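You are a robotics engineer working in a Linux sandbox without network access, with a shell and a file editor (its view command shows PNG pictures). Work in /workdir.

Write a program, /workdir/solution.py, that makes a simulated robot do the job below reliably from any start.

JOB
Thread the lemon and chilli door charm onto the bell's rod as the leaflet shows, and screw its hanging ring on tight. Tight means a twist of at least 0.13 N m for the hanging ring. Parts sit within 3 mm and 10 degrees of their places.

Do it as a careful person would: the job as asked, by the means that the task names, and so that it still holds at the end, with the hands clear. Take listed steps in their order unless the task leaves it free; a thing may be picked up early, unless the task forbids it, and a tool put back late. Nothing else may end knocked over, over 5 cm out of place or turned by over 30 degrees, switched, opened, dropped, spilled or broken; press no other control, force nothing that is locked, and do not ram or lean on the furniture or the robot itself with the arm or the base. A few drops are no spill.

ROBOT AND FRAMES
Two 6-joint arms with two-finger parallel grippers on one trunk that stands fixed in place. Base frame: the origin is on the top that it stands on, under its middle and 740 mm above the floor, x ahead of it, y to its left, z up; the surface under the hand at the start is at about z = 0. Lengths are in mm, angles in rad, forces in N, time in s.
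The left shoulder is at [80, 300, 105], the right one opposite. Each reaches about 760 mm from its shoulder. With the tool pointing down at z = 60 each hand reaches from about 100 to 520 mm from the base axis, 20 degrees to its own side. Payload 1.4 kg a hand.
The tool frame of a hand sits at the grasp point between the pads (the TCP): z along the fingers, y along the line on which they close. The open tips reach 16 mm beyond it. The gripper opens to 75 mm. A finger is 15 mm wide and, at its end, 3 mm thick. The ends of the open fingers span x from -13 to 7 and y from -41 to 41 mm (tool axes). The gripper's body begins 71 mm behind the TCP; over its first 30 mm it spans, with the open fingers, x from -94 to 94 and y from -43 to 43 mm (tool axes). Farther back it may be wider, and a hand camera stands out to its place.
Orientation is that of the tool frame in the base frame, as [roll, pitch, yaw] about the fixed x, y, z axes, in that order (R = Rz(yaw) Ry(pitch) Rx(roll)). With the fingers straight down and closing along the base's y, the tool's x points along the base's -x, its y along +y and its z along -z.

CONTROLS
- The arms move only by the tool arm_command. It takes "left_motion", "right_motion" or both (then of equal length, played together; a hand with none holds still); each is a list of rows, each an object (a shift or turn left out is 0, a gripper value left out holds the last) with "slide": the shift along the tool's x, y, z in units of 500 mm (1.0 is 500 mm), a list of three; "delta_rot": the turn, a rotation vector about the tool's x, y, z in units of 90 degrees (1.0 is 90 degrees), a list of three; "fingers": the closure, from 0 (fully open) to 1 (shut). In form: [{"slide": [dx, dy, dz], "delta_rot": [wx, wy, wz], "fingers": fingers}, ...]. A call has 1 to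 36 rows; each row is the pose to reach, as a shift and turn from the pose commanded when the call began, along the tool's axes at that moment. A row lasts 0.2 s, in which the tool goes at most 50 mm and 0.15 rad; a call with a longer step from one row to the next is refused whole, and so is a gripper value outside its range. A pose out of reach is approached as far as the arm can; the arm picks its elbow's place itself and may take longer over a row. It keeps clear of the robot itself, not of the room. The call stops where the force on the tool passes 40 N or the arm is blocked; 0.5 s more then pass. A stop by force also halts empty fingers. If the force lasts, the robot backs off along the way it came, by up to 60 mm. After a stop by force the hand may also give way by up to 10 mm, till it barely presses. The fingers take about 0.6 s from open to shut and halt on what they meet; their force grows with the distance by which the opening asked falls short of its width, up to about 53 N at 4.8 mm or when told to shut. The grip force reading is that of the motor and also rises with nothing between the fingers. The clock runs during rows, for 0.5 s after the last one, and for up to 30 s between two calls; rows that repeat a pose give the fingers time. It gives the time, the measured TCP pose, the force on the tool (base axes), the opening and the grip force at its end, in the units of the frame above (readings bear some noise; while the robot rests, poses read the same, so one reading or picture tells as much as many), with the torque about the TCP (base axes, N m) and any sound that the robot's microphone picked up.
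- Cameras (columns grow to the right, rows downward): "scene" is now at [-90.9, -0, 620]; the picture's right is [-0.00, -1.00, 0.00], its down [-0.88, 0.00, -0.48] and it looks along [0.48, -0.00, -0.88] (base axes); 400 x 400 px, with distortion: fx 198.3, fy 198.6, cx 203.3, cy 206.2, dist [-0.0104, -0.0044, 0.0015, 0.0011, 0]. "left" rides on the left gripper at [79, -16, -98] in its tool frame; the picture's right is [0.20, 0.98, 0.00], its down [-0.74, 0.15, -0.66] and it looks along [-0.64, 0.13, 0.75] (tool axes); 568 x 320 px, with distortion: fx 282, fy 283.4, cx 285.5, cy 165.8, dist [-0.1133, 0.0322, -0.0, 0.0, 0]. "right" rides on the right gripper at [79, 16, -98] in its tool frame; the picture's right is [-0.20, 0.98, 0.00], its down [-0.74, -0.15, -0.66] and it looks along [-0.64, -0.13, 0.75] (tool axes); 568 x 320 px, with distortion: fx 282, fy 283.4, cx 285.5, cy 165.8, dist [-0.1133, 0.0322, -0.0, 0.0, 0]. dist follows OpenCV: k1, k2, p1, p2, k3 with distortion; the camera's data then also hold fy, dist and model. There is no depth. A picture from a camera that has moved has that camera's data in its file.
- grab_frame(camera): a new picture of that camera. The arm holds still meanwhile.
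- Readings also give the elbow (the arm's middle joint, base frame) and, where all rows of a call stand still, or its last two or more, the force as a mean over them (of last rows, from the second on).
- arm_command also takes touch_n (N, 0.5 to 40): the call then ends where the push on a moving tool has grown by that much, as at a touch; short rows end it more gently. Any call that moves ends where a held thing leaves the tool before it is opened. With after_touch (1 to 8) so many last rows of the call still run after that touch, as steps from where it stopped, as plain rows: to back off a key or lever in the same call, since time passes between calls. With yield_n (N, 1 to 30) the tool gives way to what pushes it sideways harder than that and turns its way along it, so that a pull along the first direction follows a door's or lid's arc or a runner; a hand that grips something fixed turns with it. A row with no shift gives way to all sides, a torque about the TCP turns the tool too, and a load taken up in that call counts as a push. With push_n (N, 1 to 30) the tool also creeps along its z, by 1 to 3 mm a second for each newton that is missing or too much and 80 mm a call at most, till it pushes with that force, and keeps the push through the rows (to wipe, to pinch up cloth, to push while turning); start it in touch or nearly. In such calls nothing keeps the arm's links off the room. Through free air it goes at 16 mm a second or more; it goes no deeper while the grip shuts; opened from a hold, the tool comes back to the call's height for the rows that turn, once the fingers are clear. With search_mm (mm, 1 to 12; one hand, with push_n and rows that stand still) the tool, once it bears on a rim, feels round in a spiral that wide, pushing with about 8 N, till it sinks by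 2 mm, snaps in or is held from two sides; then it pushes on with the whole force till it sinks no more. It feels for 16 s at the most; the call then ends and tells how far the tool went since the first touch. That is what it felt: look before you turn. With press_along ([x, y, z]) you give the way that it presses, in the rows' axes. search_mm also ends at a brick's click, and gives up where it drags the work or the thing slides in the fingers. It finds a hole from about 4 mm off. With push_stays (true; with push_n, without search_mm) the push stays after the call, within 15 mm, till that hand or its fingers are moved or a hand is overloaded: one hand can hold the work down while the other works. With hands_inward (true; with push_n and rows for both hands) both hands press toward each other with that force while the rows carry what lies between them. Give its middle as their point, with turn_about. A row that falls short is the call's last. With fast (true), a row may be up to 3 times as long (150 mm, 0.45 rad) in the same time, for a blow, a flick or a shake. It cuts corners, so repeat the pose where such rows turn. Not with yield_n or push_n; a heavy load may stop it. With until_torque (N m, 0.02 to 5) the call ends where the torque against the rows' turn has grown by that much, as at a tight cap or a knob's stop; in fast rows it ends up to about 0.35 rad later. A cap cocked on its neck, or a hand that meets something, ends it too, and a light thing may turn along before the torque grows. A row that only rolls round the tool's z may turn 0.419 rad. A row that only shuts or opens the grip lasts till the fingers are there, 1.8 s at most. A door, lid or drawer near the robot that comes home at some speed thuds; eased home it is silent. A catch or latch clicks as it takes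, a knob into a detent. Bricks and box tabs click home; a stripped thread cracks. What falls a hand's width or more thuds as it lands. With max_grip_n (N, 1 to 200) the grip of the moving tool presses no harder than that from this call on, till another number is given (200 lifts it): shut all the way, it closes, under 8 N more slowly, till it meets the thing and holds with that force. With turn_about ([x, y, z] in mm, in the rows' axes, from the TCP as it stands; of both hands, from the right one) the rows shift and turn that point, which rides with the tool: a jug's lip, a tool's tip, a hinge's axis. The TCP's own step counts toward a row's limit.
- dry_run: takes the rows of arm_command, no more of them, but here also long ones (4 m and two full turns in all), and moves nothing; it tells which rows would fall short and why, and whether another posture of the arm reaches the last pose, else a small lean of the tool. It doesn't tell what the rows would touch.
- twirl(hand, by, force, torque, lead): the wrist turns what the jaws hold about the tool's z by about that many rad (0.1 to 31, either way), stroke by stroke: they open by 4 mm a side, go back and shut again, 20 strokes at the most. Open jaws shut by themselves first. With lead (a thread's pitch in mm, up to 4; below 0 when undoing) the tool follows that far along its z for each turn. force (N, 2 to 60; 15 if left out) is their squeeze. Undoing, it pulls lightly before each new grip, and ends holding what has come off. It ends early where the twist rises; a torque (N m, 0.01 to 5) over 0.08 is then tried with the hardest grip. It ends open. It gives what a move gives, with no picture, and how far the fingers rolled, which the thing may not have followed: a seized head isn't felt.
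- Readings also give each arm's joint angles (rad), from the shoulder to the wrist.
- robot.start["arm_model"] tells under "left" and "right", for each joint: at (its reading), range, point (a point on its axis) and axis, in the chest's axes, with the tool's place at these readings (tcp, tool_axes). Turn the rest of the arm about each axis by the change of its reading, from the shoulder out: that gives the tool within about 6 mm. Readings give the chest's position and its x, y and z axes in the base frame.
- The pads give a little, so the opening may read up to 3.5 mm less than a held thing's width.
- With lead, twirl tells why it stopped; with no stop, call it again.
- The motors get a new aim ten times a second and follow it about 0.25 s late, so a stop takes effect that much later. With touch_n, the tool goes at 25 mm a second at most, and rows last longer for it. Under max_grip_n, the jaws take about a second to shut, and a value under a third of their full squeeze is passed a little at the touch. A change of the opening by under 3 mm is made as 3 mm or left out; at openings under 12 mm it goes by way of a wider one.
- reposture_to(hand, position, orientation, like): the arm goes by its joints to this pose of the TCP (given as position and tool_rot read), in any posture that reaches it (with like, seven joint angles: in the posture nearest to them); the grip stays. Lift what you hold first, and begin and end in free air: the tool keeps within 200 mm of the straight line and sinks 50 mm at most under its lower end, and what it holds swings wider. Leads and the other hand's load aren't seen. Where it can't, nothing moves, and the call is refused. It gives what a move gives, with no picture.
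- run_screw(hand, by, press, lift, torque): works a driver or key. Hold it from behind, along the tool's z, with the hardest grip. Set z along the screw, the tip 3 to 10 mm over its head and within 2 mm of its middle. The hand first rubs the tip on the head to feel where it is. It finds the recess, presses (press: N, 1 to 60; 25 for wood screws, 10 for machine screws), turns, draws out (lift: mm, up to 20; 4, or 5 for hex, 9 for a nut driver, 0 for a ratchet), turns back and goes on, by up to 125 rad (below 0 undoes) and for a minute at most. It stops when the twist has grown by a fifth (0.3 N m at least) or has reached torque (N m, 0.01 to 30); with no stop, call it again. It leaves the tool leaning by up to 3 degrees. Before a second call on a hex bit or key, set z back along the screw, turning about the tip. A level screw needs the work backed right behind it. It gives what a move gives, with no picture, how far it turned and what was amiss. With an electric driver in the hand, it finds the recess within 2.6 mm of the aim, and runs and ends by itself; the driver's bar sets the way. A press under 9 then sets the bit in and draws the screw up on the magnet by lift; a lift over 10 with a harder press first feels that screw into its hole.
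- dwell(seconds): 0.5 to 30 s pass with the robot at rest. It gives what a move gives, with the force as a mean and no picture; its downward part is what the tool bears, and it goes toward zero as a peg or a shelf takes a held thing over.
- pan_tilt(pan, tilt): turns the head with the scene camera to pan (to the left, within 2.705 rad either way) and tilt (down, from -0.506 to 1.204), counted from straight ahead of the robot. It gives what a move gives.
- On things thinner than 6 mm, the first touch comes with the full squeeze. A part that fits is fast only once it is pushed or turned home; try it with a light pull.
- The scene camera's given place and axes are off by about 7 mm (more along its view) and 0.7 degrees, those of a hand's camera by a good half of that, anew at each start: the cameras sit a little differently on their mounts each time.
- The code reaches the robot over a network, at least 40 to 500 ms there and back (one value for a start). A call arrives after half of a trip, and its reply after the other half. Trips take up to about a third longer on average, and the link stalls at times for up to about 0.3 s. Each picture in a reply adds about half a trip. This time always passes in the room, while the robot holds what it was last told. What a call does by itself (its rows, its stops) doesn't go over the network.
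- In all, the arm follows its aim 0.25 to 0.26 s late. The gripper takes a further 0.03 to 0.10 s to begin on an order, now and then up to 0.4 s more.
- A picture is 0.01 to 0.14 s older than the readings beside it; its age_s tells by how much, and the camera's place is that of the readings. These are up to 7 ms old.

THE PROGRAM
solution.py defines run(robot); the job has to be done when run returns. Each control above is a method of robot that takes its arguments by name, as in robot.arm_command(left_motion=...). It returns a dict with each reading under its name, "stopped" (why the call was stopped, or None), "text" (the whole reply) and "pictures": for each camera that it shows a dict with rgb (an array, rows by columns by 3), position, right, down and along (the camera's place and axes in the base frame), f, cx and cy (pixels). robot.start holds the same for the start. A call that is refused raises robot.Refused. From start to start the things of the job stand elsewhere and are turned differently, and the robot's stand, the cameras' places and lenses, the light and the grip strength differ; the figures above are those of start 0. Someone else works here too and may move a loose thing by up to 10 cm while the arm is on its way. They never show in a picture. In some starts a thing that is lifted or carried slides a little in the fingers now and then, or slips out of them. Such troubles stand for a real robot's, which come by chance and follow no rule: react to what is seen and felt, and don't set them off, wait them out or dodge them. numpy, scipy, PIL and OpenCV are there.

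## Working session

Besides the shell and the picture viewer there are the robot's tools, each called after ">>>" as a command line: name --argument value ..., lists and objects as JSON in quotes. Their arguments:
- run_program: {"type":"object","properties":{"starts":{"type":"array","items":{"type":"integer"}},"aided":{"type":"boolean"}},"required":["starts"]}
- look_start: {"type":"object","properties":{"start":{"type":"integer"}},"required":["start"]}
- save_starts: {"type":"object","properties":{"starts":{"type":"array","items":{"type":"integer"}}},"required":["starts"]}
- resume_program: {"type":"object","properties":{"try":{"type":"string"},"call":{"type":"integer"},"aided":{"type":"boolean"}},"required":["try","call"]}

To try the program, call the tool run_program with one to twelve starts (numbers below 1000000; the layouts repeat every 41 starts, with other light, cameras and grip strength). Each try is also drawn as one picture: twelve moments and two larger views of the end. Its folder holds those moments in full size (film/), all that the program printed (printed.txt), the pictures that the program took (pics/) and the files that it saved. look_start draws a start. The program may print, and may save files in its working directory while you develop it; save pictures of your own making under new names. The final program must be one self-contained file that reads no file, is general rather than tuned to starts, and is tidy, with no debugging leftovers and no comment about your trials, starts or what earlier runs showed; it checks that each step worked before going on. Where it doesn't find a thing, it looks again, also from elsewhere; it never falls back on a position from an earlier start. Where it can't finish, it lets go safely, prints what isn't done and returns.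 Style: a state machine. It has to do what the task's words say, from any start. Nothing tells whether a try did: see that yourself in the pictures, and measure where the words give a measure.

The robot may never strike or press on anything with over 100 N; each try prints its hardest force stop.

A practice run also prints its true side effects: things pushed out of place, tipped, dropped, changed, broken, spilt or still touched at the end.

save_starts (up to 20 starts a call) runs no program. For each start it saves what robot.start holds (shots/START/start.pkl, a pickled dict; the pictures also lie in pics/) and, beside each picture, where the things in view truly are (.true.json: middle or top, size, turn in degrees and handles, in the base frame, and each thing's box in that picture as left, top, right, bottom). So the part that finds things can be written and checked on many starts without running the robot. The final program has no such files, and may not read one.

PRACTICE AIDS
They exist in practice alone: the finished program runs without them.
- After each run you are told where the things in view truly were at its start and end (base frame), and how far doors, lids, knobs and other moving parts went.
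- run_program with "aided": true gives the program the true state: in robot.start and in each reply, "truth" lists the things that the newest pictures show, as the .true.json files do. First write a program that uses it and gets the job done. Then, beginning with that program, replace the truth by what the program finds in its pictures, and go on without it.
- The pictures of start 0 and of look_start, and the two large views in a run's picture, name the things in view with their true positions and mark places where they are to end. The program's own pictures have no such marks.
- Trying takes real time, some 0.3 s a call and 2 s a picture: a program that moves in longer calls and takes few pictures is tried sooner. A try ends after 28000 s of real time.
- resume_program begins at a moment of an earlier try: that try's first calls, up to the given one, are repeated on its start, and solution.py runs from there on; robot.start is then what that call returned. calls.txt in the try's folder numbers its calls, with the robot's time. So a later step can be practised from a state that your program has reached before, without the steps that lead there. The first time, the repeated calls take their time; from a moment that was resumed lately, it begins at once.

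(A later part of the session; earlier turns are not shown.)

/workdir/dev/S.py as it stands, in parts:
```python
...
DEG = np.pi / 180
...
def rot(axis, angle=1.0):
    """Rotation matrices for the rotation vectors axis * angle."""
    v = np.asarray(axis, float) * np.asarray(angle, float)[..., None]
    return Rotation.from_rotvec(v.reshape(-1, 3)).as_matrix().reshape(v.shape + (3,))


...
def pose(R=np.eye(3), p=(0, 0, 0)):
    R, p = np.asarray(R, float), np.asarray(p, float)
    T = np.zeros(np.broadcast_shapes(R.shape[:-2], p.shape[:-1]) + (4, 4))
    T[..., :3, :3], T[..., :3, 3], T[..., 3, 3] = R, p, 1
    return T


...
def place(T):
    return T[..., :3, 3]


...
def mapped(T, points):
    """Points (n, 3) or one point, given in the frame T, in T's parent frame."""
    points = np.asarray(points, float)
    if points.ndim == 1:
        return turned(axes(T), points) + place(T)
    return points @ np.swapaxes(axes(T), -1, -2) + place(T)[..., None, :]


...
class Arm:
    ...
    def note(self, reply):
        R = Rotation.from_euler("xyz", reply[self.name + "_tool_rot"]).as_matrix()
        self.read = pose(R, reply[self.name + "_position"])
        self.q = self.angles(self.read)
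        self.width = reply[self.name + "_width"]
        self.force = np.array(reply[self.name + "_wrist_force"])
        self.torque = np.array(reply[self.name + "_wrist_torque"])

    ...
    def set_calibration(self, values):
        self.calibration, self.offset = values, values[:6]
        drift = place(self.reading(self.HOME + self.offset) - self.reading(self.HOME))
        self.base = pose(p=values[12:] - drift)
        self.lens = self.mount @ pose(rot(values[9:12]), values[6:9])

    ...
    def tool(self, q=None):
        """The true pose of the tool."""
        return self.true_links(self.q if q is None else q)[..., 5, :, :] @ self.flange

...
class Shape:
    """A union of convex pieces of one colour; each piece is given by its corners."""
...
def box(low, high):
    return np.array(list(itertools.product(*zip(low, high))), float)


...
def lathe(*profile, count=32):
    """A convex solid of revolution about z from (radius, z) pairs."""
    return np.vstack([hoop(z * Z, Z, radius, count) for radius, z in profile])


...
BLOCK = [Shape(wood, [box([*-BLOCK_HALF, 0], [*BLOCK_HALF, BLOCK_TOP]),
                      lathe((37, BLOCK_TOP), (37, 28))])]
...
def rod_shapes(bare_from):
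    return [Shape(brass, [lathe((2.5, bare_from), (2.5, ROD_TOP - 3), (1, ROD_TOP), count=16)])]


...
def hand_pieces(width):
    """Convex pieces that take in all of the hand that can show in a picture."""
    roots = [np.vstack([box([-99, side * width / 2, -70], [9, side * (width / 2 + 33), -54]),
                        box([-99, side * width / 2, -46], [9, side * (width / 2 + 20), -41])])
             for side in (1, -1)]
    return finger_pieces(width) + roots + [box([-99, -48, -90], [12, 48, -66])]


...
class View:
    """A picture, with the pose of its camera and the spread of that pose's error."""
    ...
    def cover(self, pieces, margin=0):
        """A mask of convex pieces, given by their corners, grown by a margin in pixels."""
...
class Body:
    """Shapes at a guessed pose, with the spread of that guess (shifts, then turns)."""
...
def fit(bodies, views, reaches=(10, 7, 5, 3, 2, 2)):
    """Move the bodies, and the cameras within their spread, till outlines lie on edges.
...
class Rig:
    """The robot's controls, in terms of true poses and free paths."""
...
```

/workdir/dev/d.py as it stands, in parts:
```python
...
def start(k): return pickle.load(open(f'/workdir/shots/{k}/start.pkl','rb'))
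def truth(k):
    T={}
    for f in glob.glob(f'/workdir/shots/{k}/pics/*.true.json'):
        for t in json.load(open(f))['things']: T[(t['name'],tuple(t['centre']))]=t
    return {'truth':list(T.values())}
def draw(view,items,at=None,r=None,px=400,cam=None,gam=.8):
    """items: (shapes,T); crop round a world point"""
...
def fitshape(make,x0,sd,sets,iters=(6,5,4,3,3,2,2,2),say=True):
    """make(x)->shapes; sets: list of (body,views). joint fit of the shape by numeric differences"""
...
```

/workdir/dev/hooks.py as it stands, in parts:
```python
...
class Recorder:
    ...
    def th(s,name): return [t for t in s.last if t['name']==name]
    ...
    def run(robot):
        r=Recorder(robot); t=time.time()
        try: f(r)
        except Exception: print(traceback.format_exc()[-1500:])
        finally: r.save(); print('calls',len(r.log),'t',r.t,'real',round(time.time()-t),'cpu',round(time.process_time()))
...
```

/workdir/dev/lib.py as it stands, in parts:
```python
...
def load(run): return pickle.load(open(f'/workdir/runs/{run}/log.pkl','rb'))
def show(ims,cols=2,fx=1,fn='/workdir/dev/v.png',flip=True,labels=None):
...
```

>>> run_program --starts '[10,4]'

```text
start 10: the program ran to its end; ended at 134 s after 47 calls; force stops 0; side effects: none; picture: runs/011_start10/film.png
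truly, at the start (base frame, mm): coal bead middle [229.0, 249.0, 18.0], turned 174.0 degrees; resin lemon middle [228.0, 185.0, 35.0], turned -57.0 degrees; resin chilli middle [192.0, -208.0, 11.0], turned -84.0 degrees; resin chilli middle [321.0, -209.0, 11.0], turned -95.0 degrees; resin chilli middle [231.0, -211.0, 11.0], turned 86.0 degrees; resin chilli middle [278.0, -209.0, 11.0], turned -86.0 degrees; resin chilli middle [360.0, -211.0, 11.0], turned 94.0 degrees; hanging ring middle [190.0, 96.0, 11.0], turned 129.0 degrees; chilli tray middle [276.0, -210.0, 6.0], turned -90.0 degrees; lemon board middle [246.0, 190.0, 12.0], turned -90.0 degrees; charm leaflet middle [547.0, 90.0, 133.0], turned -93.0 degrees; bell rod middle [236.0, -10.0, 114.0], turned -90.0 degrees; threading block middle [236.0, -10.0, 14.0], turned -90.0 degrees
truly, at the end (base frame, mm): coal bead middle [229.0, 249.0, 18.0], turned 174.0 degrees; resin lemon middle [228.0, 185.0, 35.0], turned -57.0 degrees; resin chilli middle [192.0, -208.0, 11.0], turned -84.0 degrees; resin chilli middle [321.0, -209.0, 11.0], turned -95.0 degrees; resin chilli middle [231.0, -211.0, 11.0], turned 86.0 degrees; resin chilli middle [278.0, -209.0, 11.0], turned -86.0 degrees; resin chilli middle [360.0, -211.0, 11.0], turned 94.0 degrees; hanging ring middle [190.0, 96.0, 11.0], turned 129.0 degrees; chilli tray middle [276.0, -210.0, 6.0], turned -90.0 degrees; lemon board middle [246.0, 190.0, 12.0], turned -90.0 degrees
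left [ 0.98 -0.36  1.88  1.29  1.6   0.08] pred err [-2.2 -9.7 -2. ] [-0.7  0.7  1.4] res 0.5 land [-0.3  0.3 -0.6]
left [ 0.11  0.15  1.8   1.46  0.88 -2.  ] pred err [ -9.4   5.  -11.9] [ 1.9  0.2 -0.8] res 1.6 land [ 0.3 -0.   1.1]
left [ 1.95 -0.42  2.2   1.38  2.18  1.68] pred err [-2.9  0.5 -1. ] [ 0.1  1.4 -0.1] res 2.3 land [-0.5 -0.4 -0.1]
left [ 0.51 -0.53  2.41  0.88  0.93 -0.99] pred err [-1.  -0.5  1.9] [-0.4  0.2  0.1] res 2.6 land [ 1.5 -0.5  0.2]
left [ 1.75 -0.76  2.41  0.83  2.05  0.61] pred err [ 0.9 -0.1  2. ] [-0.2  0.6  0.1] res 3.1 land [ 0.1 -0.2  0.3]
left [ 0.77  0.22  1.39  1.41  1.42 -1.06] pred err [-2.4 -2.5 -3.8] [-1.3  0.8 -0.7] res 3.7 land [-0.1  0.4 -0.1]
left [ 1.43 -0.1   1.66  1.39  1.82  1.01] pred err [-0.6  0.6 -0.1] [ 0.2  0.8 -0.2] res 4.5 land [-0.9  1.  -0.1]
left [ 0.86 -0.52  1.99  1.46  1.3  -0.94] pred err [ 0.1 -1.2  2.2] [ 0.4 -0.  -0.1] res 4.4 land [ 0.2 -0.7  0.3]
left [ 0.28 -0.08  1.85  1.21  1.11 -1.26] pred err [-2.1 -1.8 -2.4] [ 0.1  0.  -0.1] res 4.4 land [-0.2  0.8  0.4]
right [ 1.08 -0.34  1.87  1.33  1.61  0.15] pred err [-5.4 -0.7 -9.2] [-1.6  2.   3.3] res 1.0 land [ 0.1  0.1 -0.4]
right [ 0.18  0.18  1.76  1.48  0.81 -1.99] pred err [-5.3 -2.2 -4.7] [-0.5  0.3  0.2] res 1.8 land [ 0.3 -0.3  0.8]
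right [ 1.69 -0.47  2.19  1.32  2.17  1.31] pred err [-0.8 -0.   0. ] [-0.4  1.1 -0. ] res 2.6 land [-0.8  0.   0.8]
right [ 0.17 -0.7   2.28  1.2   1.12 -0.84] pred err [ 0.4  0.8 -0.4] [ 0.  -0.1  0.1] res 2.6 land [ 0.7 -0.4  0. ]
right [ 1.29 -0.86  2.6   0.74  1.93  0.37] pred err [-0.9  0.1  2.1] [ 0.1  0.3 -0.4] res 3.1 land [-0.2  0.5  0.3]
right [ 0.78  0.17  1.44  1.48  1.46 -0.89] pred err [-1.7  1.8 -2.2] [0.7 0.5 0.3] res 3.6 land [0.9 0.3 0.4]
right [ 1.01 -0.54  1.97  1.39  1.31 -0.64] pred err [0.7 2.4 0.7] [ 0.2  0.2 -0.1] res 3.6 land [-0.5 -0.4 -0.2]
right [ 0.35 -0.06  1.97  1.05  0.95 -1.27] pred err [-0.  -0.2 -0.5] [ 0.2 -0.2 -0.2] res 3.5 land [-0.5 -0.1 -0.4]
right [ 1.93 -0.82  2.31  1.12  2.08  0.62] pred err [ 2.2 -0.4  0.3] [ 0.1  0.7 -0.4] res 3.5 land [0.3 0.7 0. ]
[2.8 2.2 4.3 2.4 5.5 5.1 2.8 3.9 3.6 4.6 1.5 2.1 4.1 1.  3.7 4.1 3.  1.8 5.1 3.5]
[235.04  -9.91   0.  ] -90.06576039183882
[ 0.    0.09 -0.38  1.5  -0.57 -2.51] [-4.02  0.23 -0.82] [-0.92  0.17  0.41] [0.35 0.64 2.02]
[ 0.61  0.08 -0.34 -1.75  1.3   3.21] [-1.32 -2.2  -2.5 ] [-0.12 -0.6  -0.22] [-0.35 -0.64  1.78]
calls 47 t 133.8 real 128 cpu 8

start 4: the program ran to its end; ended at 146 s after 49 calls; force stops 0; side effects: none; picture: runs/011_start4/film.png
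truly, at the start (base frame, mm): coal bead middle [374.0, 258.0, 18.0], turned -134.0 degrees; resin lemon middle [244.0, 307.0, 35.0], turned 73.0 degrees; resin chilli middle [242.0, -158.0, 11.0], turned -84.0 degrees; resin chilli middle [371.0, -159.0, 11.0], turned -95.0 degrees; resin chilli middle [281.0, -161.0, 11.0], turned 86.0 degrees; resin chilli middle [328.0, -159.0, 11.0], turned -86.0 degrees; resin chilli middle [410.0, -161.0, 11.0], turned 94.0 degrees; hanging ring middle [241.0, 229.0, 9.0], turned -169.0 degrees; lemon board middle [322.0, 263.0, 12.0], turned -73.0 degrees; chilli tray middle [326.0, -160.0, 6.0], turned -90.0 degrees; charm leaflet middle [564.0, 99.0, 133.0], turned -90.0 degrees; bell rod middle [286.0, 40.0, 114.0], turned -90.0 degrees; threading block middle [286.0, 40.0, 14.0], turned -90.0 degrees
truly, at the end (base frame, mm): coal bead middle [374.0, 258.0, 18.0], turned -134.0 degrees; resin lemon middle [244.0, 307.0, 35.0], turned 73.0 degrees; resin chilli middle [242.0, -158.0, 11.0], turned -84.0 degrees; resin chilli middle [371.0, -159.0, 11.0], turned -95.0 degrees; resin chilli middle [281.0, -161.0, 11.0], turned 86.0 degrees; resin chilli middle [328.0, -159.0, 11.0], turned -86.0 degrees; resin chilli middle [410.0, -161.0, 11.0], turned 94.0 degrees; hanging ring middle [241.0, 229.0, 9.0], turned -169.0 degrees; lemon board middle [322.0, 263.0, 12.0], turned -73.0 degrees; chilli tray middle [326.0, -160.0, 6.0], turned -90.0 degrees
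left [ 0.85 -0.42  1.98  1.26  1.63  0.19] pred err [  2.6 -25.    0. ] [-2.4  1.6 -0.1] res 0.5 land [-0.1 -0.5 -0.6]
left [ 0.1   0.03  1.96  1.4   0.84 -1.93] pred err [ 1.5  5.5 -2.1] [-0.2 -1.6  0.2] res 1.7 land [0.1 0.8 0.2]
left [1.44 0.48 1.33 1.36 2.24 1.71] pred err [-5.1  1.1 -0.6] [-0.4  1.1  0.1] res 1.9 land [-1.   0.8  0.6]
left [ 1.87 -0.57  2.21  1.3   2.27  1.35] pred err [-0.2 -2.7  1.4] [-0.2  0.7  0.1] res 2.5 land [-0.1 -0.1  0.2]
left [ 0.11 -0.53  2.45  0.75  0.86 -0.9 ] pred err [-0.4 -1.8 -0.6] [-0.9 -0.2 -0.1] res 1.9 land [-0.2 -0.4 -1. ]
left [ 0.55  0.21  1.37  1.47  1.47 -0.83] pred err [-1.4 -1.  -3.9] [-0.3  0.2 -0.4] res 2.7 land [-0.2 -0.6  0.6]
left [ 1.53 -0.89  2.53  0.81  1.82  0.38] pred err [ 1.2 -1.6  2.9] [-0.3  0.3  0.2] res 3.3 land [-0.6  0.1 -0.6]
left [ 1.1  -0.08  1.65  1.47  1.7   1.22] pred err [-0.3  0.6  0.1] [ 0.1  1.  -0.1] res 3.8 land [-0.   0.4 -0.2]
left [ 0.62 -0.68  2.07  1.41  1.13 -0.85] pred err [ 1.7 -2.9  1.5] [-0.3  0.1 -0.1] res 4.0 land [ 0.2 -0.1 -0.3]
right [ 0.92 -0.14  1.81  1.15  1.54 -0.11] pred err [-8.  20.  -4.5] [-0.8 -1.   4.8] res 0.5 land [ 0.5 -0.7  0.5]
right [ 0.33  0.02  1.87  1.45  0.89 -1.99] pred err [-2.  -2.4 -5.8] [-0.7  0.1  0.2] res 0.8 land [0.  0.1 0.4]
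right [1.44 0.48 1.17 1.42 2.09 1.37] pred err [-2.4 -0.9  0.9] [0.3 1.1 0.1] res 1.2 land [-0.5 -0.3  0.3]
right [ 0.71  0.5   1.03  1.47  1.42 -0.99] pred err [-1.3  0.8 -4.3] [ 0.3 -0.2 -0. ] res 1.6 land [ 0.3  0.2 -0.4]
right [ 1.64 -0.48  2.28  1.13  2.26  1.16] pred err [-1.2  1.4  1. ] [0.  1.  0.1] res 2.4 land [-0.2  0.2 -0. ]
right [ 0.25 -0.2   2.24  0.65  0.92 -1.  ] pred err [ 0.2 -0.4 -2.7] [-0.4 -0.2 -0.4] res 2.1 land [-0.2 -0.2  0.3]
no block right 6
right [1.15 0.13 1.37 1.46 1.72 0.61] pred err [ 0.9 -1.   0.9] [-0.2  0.8  0. ] res 2.3 land [-0.2 -0.5  1. ]
right [ 0.77 -0.31  1.85  1.38  1.24 -1.12] pred err [0.2 1.3 1.8] [ 0.1  0.6 -0.3] res 2.4 land [-0.  -0.  -0.2]
[1.8 1.9 4.3 5.2 4.2 5.2 5.  3.3 3.6 4.2 1.6 2.5 4.4 5.  4.7 3.6 3.8 3.5 2.4]
[285.29  39.98   0.  ] -89.80208148606087
[ 0.66 -0.42 -0.64  2.36  2.12 -1.77] [ 2.13  0.84 -1.3 ] [-0.55 -0.03 -0.02] [-0.5   1.17  3.34]
[-0.11 -0.23  0.17  0.41 -0.3   5.41] [-2.87 -3.57 -8.17] [-0.64 -0.28 -0.34] [ 0.51 -1.17  2.57]
calls 49 t 145.4 real 137 cpu 8
```

```bash
cd /workdir/dev; cat >> d.py <<'E'
def shots(run):
    """[(camera, picture, readings)] of a recorded run"""
    L=load(run); r=L['start']; out=[]
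    for i,(n,k,x) in enumerate(L['log']):
        if n=='grab_frame': out.append((k['camera'],x['pictures'][k['camera']],r,i+1,x.get('truth')))
        elif 'left_position' in x: r=x
    return L['start'],out
class Replay:
    class Refused(Exception): pass
    def __init__(s,run,strict=True):
        L=load(run); s.start=L['start']; s.log=L['log']; s.i=0; s.strict=strict; s.last=s.start.get('truth')
    def __getattr__(s,n):
        def g(**k):
            if s.i>=len(s.log): raise SystemExit('end of log')
            a,b,r=s.log[s.i]; s.i+=1
            if a!=n: raise SystemExit(f'diverged at {s.i}: {n} vs {a}')
            if r.get('truth'): s.last=r['truth']
            return r
        return g
E
cat > t6.py <<'E'
from d import *
sets=[];data=[]
for run in('011_start10','011_start4'):
    st,sh=shots(run); rig=Rig(Replay(run)); t=th(truth(int(run.split('t')[-1])),'threading block')[0]; B=pose(rot(Z,t['yaw']*DEG),[*t['centre'][:2],0])
    c3=pickle.load(open('cal3.pkl','rb'))[31:].reshape(6,15)
    for i,a in enumerate(rig.arms):
        c=c3[i+(4 if '10' in run else 2)]; v=np.r_[c[:6]*DEG,c[6:9],c[9:12]*DEG,0,0,0]; a.set_calibration(v)
    for cam,p,r,i,_ in sh:
        if cam=='scene': continue
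        a=rig.arms[cam=='right']; a.note(r)
        if abs(place(a.read)[1])>400: continue
        v=View(p,a.tool()@a.lens,rig.gains[cam],(1e-3,1e-5)); v.hidden=v.cover([mapped(a.tool(),x) for x in hand_pieces(a.width)],3)
        b=Body(BLOCK+rod_shapes(75),B,(15,.1)); fit([b],[v],(12,10,8,5,3,2,2)); sets.append((b,[v]))
show([draw(v,[(b.shapes,b.pose)]) for b,(v,) in sets[:9]],3)
print([round(b.support,2) for b,_ in sets])
def mk(x):
    return [Shape(wood,[np.vstack([box([-x[0],-x[1],0],[x[0],x[1],x[2]-x[5]]),box([-x[0]+x[5],-x[1]+x[5],0],[x[0]-x[5],x[1]-x[5],x[2]])]),lathe((37,20),(37,28))]),Shape(brass,[lathe((2.5,75),(2.5,x[3]-3),(1,x[3]),count=16)+[x[6],x[7],0]])]
x=fitshape(mk,[65,65,20,208,0,.3,0,0],[.01,1,1,2,1,1,2,2],sets,(4,4,3,3,2,2))
E
python t6.py
```

```text
[np.float64(0.98), np.float64(0.64), np.float64(0.99), np.float64(0.83), np.float64(0.91), np.float64(0.92), np.float64(0.98), np.float64(0.98), np.float64(0.94), np.float64(0.95), np.float64(0.69), np.float64(0.83), np.float64(0.89), np.float64(0.82), np.float64(0.95), np.float64(0.91), np.float64(0.79), np.float64(0.87), np.float64(0.97), np.float64(0.85), np.float64(0.89), np.float64(0.88), np.float64(0.88), np.float64(0.96), np.float64(0.91), np.float64(0.97), np.float64(0.95), np.float64(0.96), np.float64(0.8), np.float64(0.85), np.float64(0.95), np.float64(0.81), np.float64(0.84), np.float64(0.56), np.float64(0.95), np.float64(0.93)]
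x [ 65.    64.81  19.13 208.84   0.    -0.09   0.1    0.05] 
sd [0.01 0.09 0.13 0.86 1.   0.2  0.13 0.12] medres 0.16 support 0.88
```

View /workdir/dev/v.png

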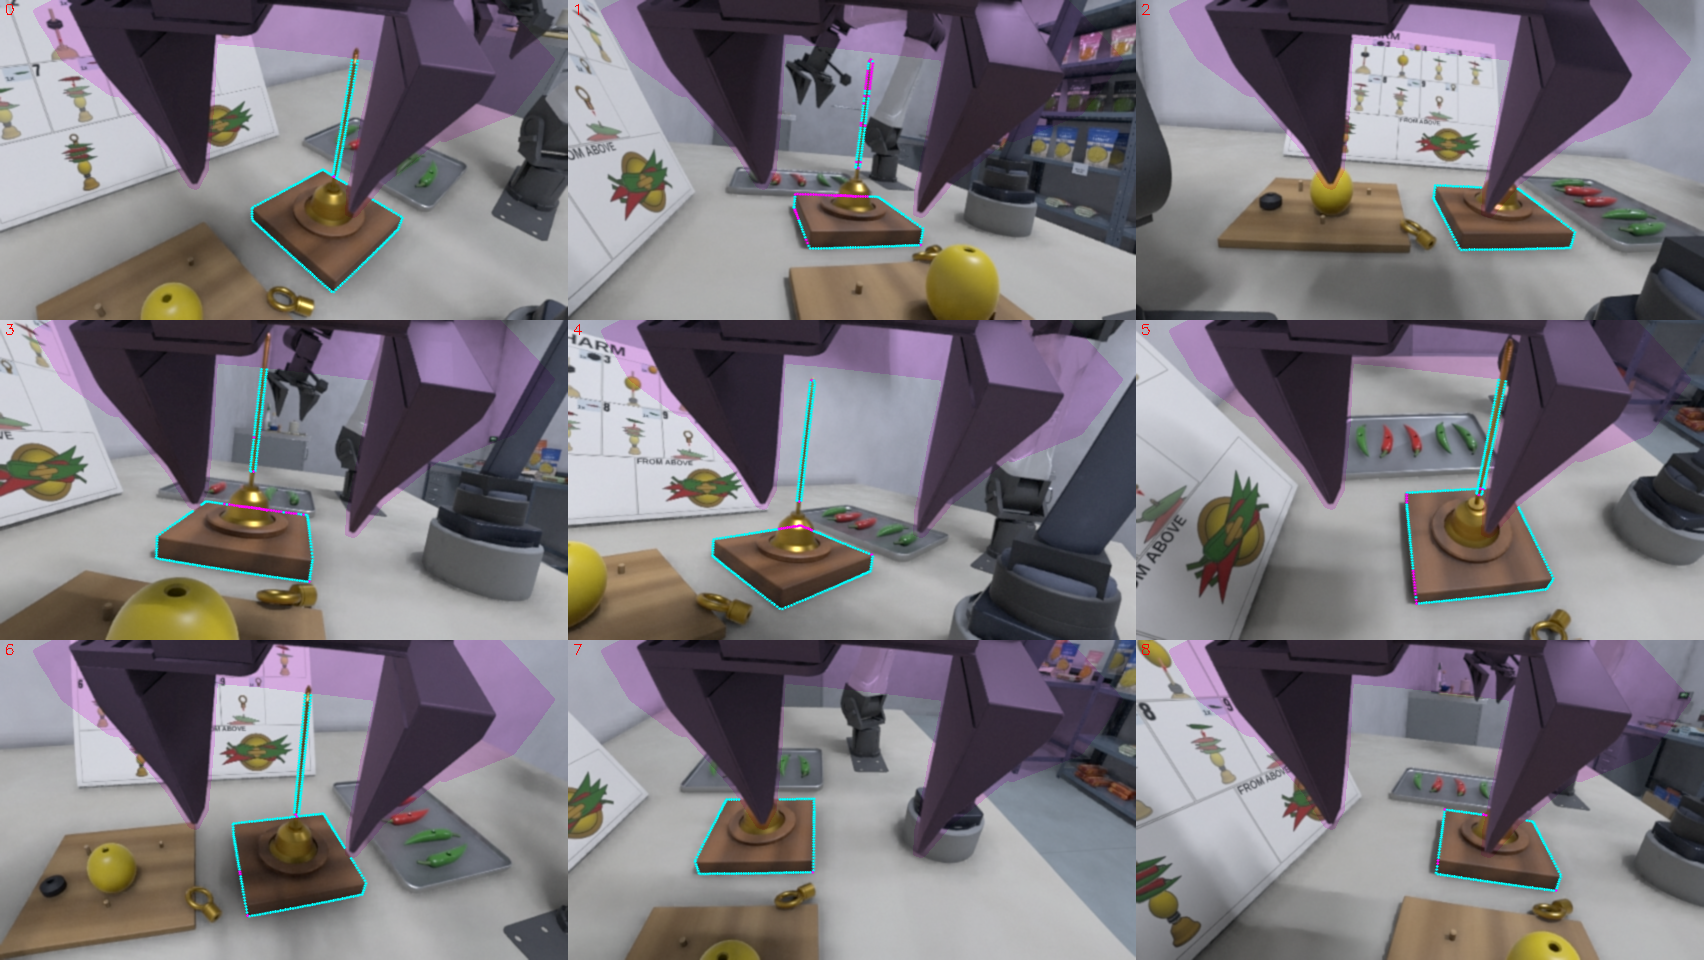

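```bash
cd /workdir && ls && ls src dev runs && wc -l src/*.py && cat build.py && cat src/00_head.py src/10_geom.py src/20_arm.py
```

```text
build.py
dev
pics
runs
shots
solution.py
src
start0
dev:
S.py
__pycache__
cal.py
cal2.py
cal3.pkl
cal3.py
ch.pkl
close10.pkl
col.py
d.py
e1.py
hooks.py
kin.py
leaf.py
leafref.png
leafres.pkl
lib.py
m0.png
m12.png
m6.png
mont.py
t1.py
t2.py
t3.py
t4.py
t5.py
t6.py
tab.py
toolviews.pkl
v.png
v10.pkl
v2.png
v3.png

runs:
002_start1
005_start0
006_start0
007_start0
008_start0
008_start10
008_start4
009_start0
010_start10
011_start10
011_start4

src:
00_head.py
10_geom.py
20_arm.py
30_shapes.py
40_vision.py
50_room.py
60_rig.py
70_survey.py
   22 src/00_head.py
  119 src/10_geom.py
  114 src/20_arm.py
  223 src/30_shapes.py
  191 src/40_vision.py
  168 src/50_room.py
  119 src/60_rig.py
  185 src/70_survey.py
 1141 total
import glob,sys
def source(): return '\n\n\n'.join(open(f).read().strip('\n') for f in sorted(glob.glob('/workdir/src/*.py')))+'\n'
if __name__=='__main__':
    s=source(); open('/workdir/dev/S.py','w').write(s)
    if len(sys.argv)>1:
        if sys.argv[1]=='final': open('/workdir/solution.py','w').write(s)
        else: open('/workdir/solution.py','w').write(s+'\n\n'+open('/workdir/dev/hooks.py').read()+'\n\n'+open(f'/workdir/dev/{sys.argv[1]}.py').read())
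"""Thread the lemon and chilli door charm onto the bell's rod and screw its ring on tight.

The program is a state machine (class Job).  It finds the things in the pictures by fitting
their outlines, calibrates both arms on the threading block, and then takes each part in the
leaflet's order.  One hand threads the part while the other hand's camera watches the rod.

Lengths are in mm and angles in rad.  Poses are 4 x 4 matrices in the base frame.
"""
import enum
import itertools
from collections import namedtuple

import cv2
import numpy as np
from scipy.optimize import least_squares
from scipy.sparse.csgraph import dijkstra
from scipy.spatial.distance import cdist
from scipy.spatial.transform import Rotation


class Setback(Exception):
    """A step did not work out as planned."""
# ------------------------------------------------------------------------------ geometry

X, Y, Z = np.eye(3)
DEG = np.pi / 180


def norm(v):
    return np.linalg.norm(v, axis=-1)


def dot(a, b):
    return np.sum(a * b, axis=-1)


def unit(v):
    return v / np.maximum(norm(v), 1e-12)[..., None]


def wrap(angle):
    return (angle + np.pi) % (2 * np.pi) - np.pi


def rot(axis, angle=1.0):
    """Rotation matrices for the rotation vectors axis * angle."""
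    v = np.asarray(axis, float) * np.asarray(angle, float)[..., None]
    return Rotation.from_rotvec(v.reshape(-1, 3)).as_matrix().reshape(v.shape + (3,))


def rotvec(R):
    return Rotation.from_matrix(R.reshape(-1, 3, 3)).as_rotvec().reshape(R.shape[:-1])


def turned(R, v):
    return (R @ np.asarray(v, float)[..., None])[..., 0]


def angle_about(axis, a, b):
    """The turn about the axis that takes direction a toward direction b."""
    return np.arctan2(dot(axis, np.cross(a, b)), dot(a, b) - dot(a, axis) * dot(b, axis))


def angle_between(a, b):
    return np.arctan2(norm(np.cross(a, b)), dot(a, b))


def swing(a, b):
    """The least rotation that takes direction a to direction b."""
    return rot(unit(np.cross(a, b)), angle_between(a, b))


def heading(v):
    return np.arctan2(v[..., 1], v[..., 0])


def pose(R=np.eye(3), p=(0, 0, 0)):
    R, p = np.asarray(R, float), np.asarray(p, float)
    T = np.zeros(np.broadcast_shapes(R.shape[:-2], p.shape[:-1]) + (4, 4))
    T[..., :3, :3], T[..., :3, 3], T[..., 3, 3] = R, p, 1
    return T


def pose_from_axes(axes, p):
    u, _, v = np.linalg.svd(np.array(axes, float).T)
    return pose(u @ v, p)


def axes(T):
    return T[..., :3, :3]


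def place(T):
    return T[..., :3, 3]


def inverse(T):
    back = np.swapaxes(axes(T), -1, -2)
    return pose(back, -turned(back, place(T)))


def mapped(T, points):
    """Points (n, 3) or one point, given in the frame T, in T's parent frame."""
    points = np.asarray(points, float)
    if points.ndim == 1:
        return turned(axes(T), points) + place(T)
    return points @ np.swapaxes(axes(T), -1, -2) + place(T)[..., None, :]


def shifted(T, shift):
    return pose(axes(T), place(T) + shift)


def nudged(T, step):
    """T shifted by step[:3] and turned about its own origin by step[3:]."""
    return pose(rot(step[..., 3:]) @ axes(T), place(T) + step[..., :3])


def step_between(A, B):
    """The step by which A has to be nudged to become B."""
    turn = rotvec(axes(B) @ np.swapaxes(axes(A), -1, -2))
    return np.concatenate([place(B) - place(A), turn], axis=-1)


def about(point, R):
    """The motion that turns by R about a point."""
    return pose(R, point - turned(R, point))


def tool_axes(azimuth, tilt):
    """Fingers down, then tilted toward the azimuth; they close along a level line."""
    return rot(Z, azimuth) @ rot(-Y, tilt) @ np.diag([-1.0, 1.0, -1.0])


def grid(*ranges):
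    """All combinations of the ranges' values, as one flat array for each range."""
    return [values.ravel() for values in np.meshgrid(*ranges, indexing="ij")]


def ramp(value, zero, one):
    return np.clip((value - zero) / (one - zero), 0, 1)
# ------------------------------------------------------------------------------ arm model

JOINTS = [0, 1, 3, 4, 5, 6]          # the third of the seven joint readings is a dummy
FULL_OPENING = 75.0


class Arm:
    """Kinematics of one arm, as the motors read it and as it truly stands.

    Joint angles q are always the motors' readings.  The calibration holds the joints' zero
    errors (6), the camera's mounting error (6) and the tool's error in the home posture (3).
    """

    HOME = np.array([0.007, 0.45, 1.3, 1.41, 1.566, 0.005])
    SPREAD = np.r_[np.array([0.6, 0.4, 0.4, 3.0, 1.5, 3.5]) * DEG,
                   [3.5] * 3, [0.4 * DEG] * 3, [1.5] * 3]
    SAG_PER_NM = np.array([0, 0.035, 0.035, 0.27, 0.27, 0.27]) * DEG
    PLAY = np.array([0, 0.15, 0.12, 0.18, 0.18, 0.1]) * DEG
    LINK_KG = np.array([0, 1.3, 1.0, 0.45, 0.4, 0.6])

    def __init__(self, name, start):
        self.name, self.side = name, 1 if name == "left" else -1
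        model, chest = start["arm_model"][name], np.array(start["chest position"])
        self.zero = np.array(model["at"])[JOINTS]
        self.limits = np.array(model["range"])[JOINTS]
        self.limits[4] += [0.2, -0.2]                  # keeps off the wrist's singularities
        self.point = np.array(model["point"])[JOINTS] + chest
        self.axis = unit(np.array(model["axis"])[JOINTS])
        self.flange = pose_from_axes(model["tool_axes"], model["tcp"] + chest)
        p = self.point
        self.wrist = p[4] + self.axis[4] * dot(p[5] - p[4], self.axis[4])
        self.mass_at = np.array([p[0], (p[1] + p[2]) / 2, (p[2] + p[3]) / 2, (p[3] + p[4]) / 2,
                                 p[5], mapped(self.flange, [-35, 0, -90])])
        self.note(start)
        self.mount = inverse(self.read) @ camera_pose(start["pictures"][name])
        self.aim = self.read                           # the pose last commanded
        self.set_calibration(np.zeros(15))
        self.load = None                               # the part in the fingers
        self.grasp = None                              # its pose in the tool frame

    def note(self, reply):
        R = Rotation.from_euler("xyz", reply[self.name + "_tool_rot"]).as_matrix()
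        self.read = pose(R, reply[self.name + "_position"])
        self.q = self.angles(self.read)
        self.width = reply[self.name + "_width"]
        self.force = np.array(reply[self.name + "_wrist_force"])
        self.torque = np.array(reply[self.name + "_wrist_torque"])

    def links(self, q):
        """The motion of each link from the model's posture to q."""
        motions = about(self.point, rot(self.axis, q - self.zero))
        for j in range(1, 6):
            motions[..., j, :, :] = motions[..., j - 1, :, :] @ motions[..., j, :, :]
        return motions

    def reading(self, q):
        return self.links(q)[..., 5, :, :] @ self.flange

    def angles(self, T):
        """The joint angles for a read pose; the elbow's is far out of range if out of reach."""
        p, a, n = self.point, self.axis, self.axis[1]
        G = T @ inverse(self.flange)
        wrist = mapped(G, self.wrist) - p[0]
        d1 = angle_about(a[0], self.wrist - p[0], wrist)
        R, wrist = rot(a[0], -d1) @ axes(G), p[0] + turned(rot(a[0], -d1), wrist)
        last = turned(R, a[5])
        pitch = angle_about(n, np.cross(n, a[5]), np.cross(n, last))
        d5 = angle_about(a[4], a[5], turned(rot(n, -pitch), last))
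        d6 = angle_about(a[5], n, turned(rot(a[4], -d5) @ rot(n, -pitch) @ R, n))
        span = wrist + turned(rot(n, pitch), p[3] - self.wrist) - p[1]
        upper, fore = p[2] - p[1], p[3] - p[2]
        cos = (dot(span, span) - upper @ upper - fore @ fore) / (2 * norm(upper) * norm(fore))
        d3 = np.arccos(np.clip(cos, -1, 1)) - angle_about(n, upper, fore)
        d2 = angle_about(n, upper + turned(rot(n, d3), fore), span)
        q = wrap(self.zero + np.stack([d1, d2, d3, pitch - d2 - d3, d5, d6], axis=-1))
        q[..., 2] = np.where(cos < 0.97, q[..., 2], -1.0)
        return q

    def leeway(self, q):
        """The least angle between a joint and its limit."""
        return np.minimum(q - self.limits[:, 0], self.limits[:, 1] - q).min(axis=-1)

    def sag(self, q):
        """How far the joints give under the arm's own weight, unseen by the motors."""
        links = self.links(q)
        R, t = axes(links), place(links)
        weight = -9.81e-3 * self.LINK_KG[:, None] * Z
        beyond = np.triu(np.ones((6, 6)))
        moment = beyond @ np.cross(turned(R, self.mass_at) + t, weight)
        moment -= np.cross(turned(R, self.point) + t, beyond @ weight)
        torque = dot(turned(R, self.axis), moment)
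        return self.SAG_PER_NM * torque + self.PLAY * np.tanh(torque / 0.15)

    def set_calibration(self, values):
        self.calibration, self.offset = values, values[:6]
        drift = place(self.reading(self.HOME + self.offset) - self.reading(self.HOME))
        self.base = pose(p=values[12:] - drift)
        self.lens = self.mount @ pose(rot(values[9:12]), values[6:9])

    def true_links(self, q):
        return self.base @ self.links(q + self.offset + self.sag(q))

    def tool(self, q=None):
        """The true pose of the tool."""
        return self.true_links(self.q if q is None else q)[..., 5, :, :] @ self.flange

    def solve(self, T):
        """The readings at which the tool truly stands at T."""
        q = self.angles(inverse(self.base) @ T) - self.offset
        return q - self.sag(q)


def camera_pose(picture):
    return pose_from_axes([picture[k] for k in ("right", "down", "along")], picture["position"])
```

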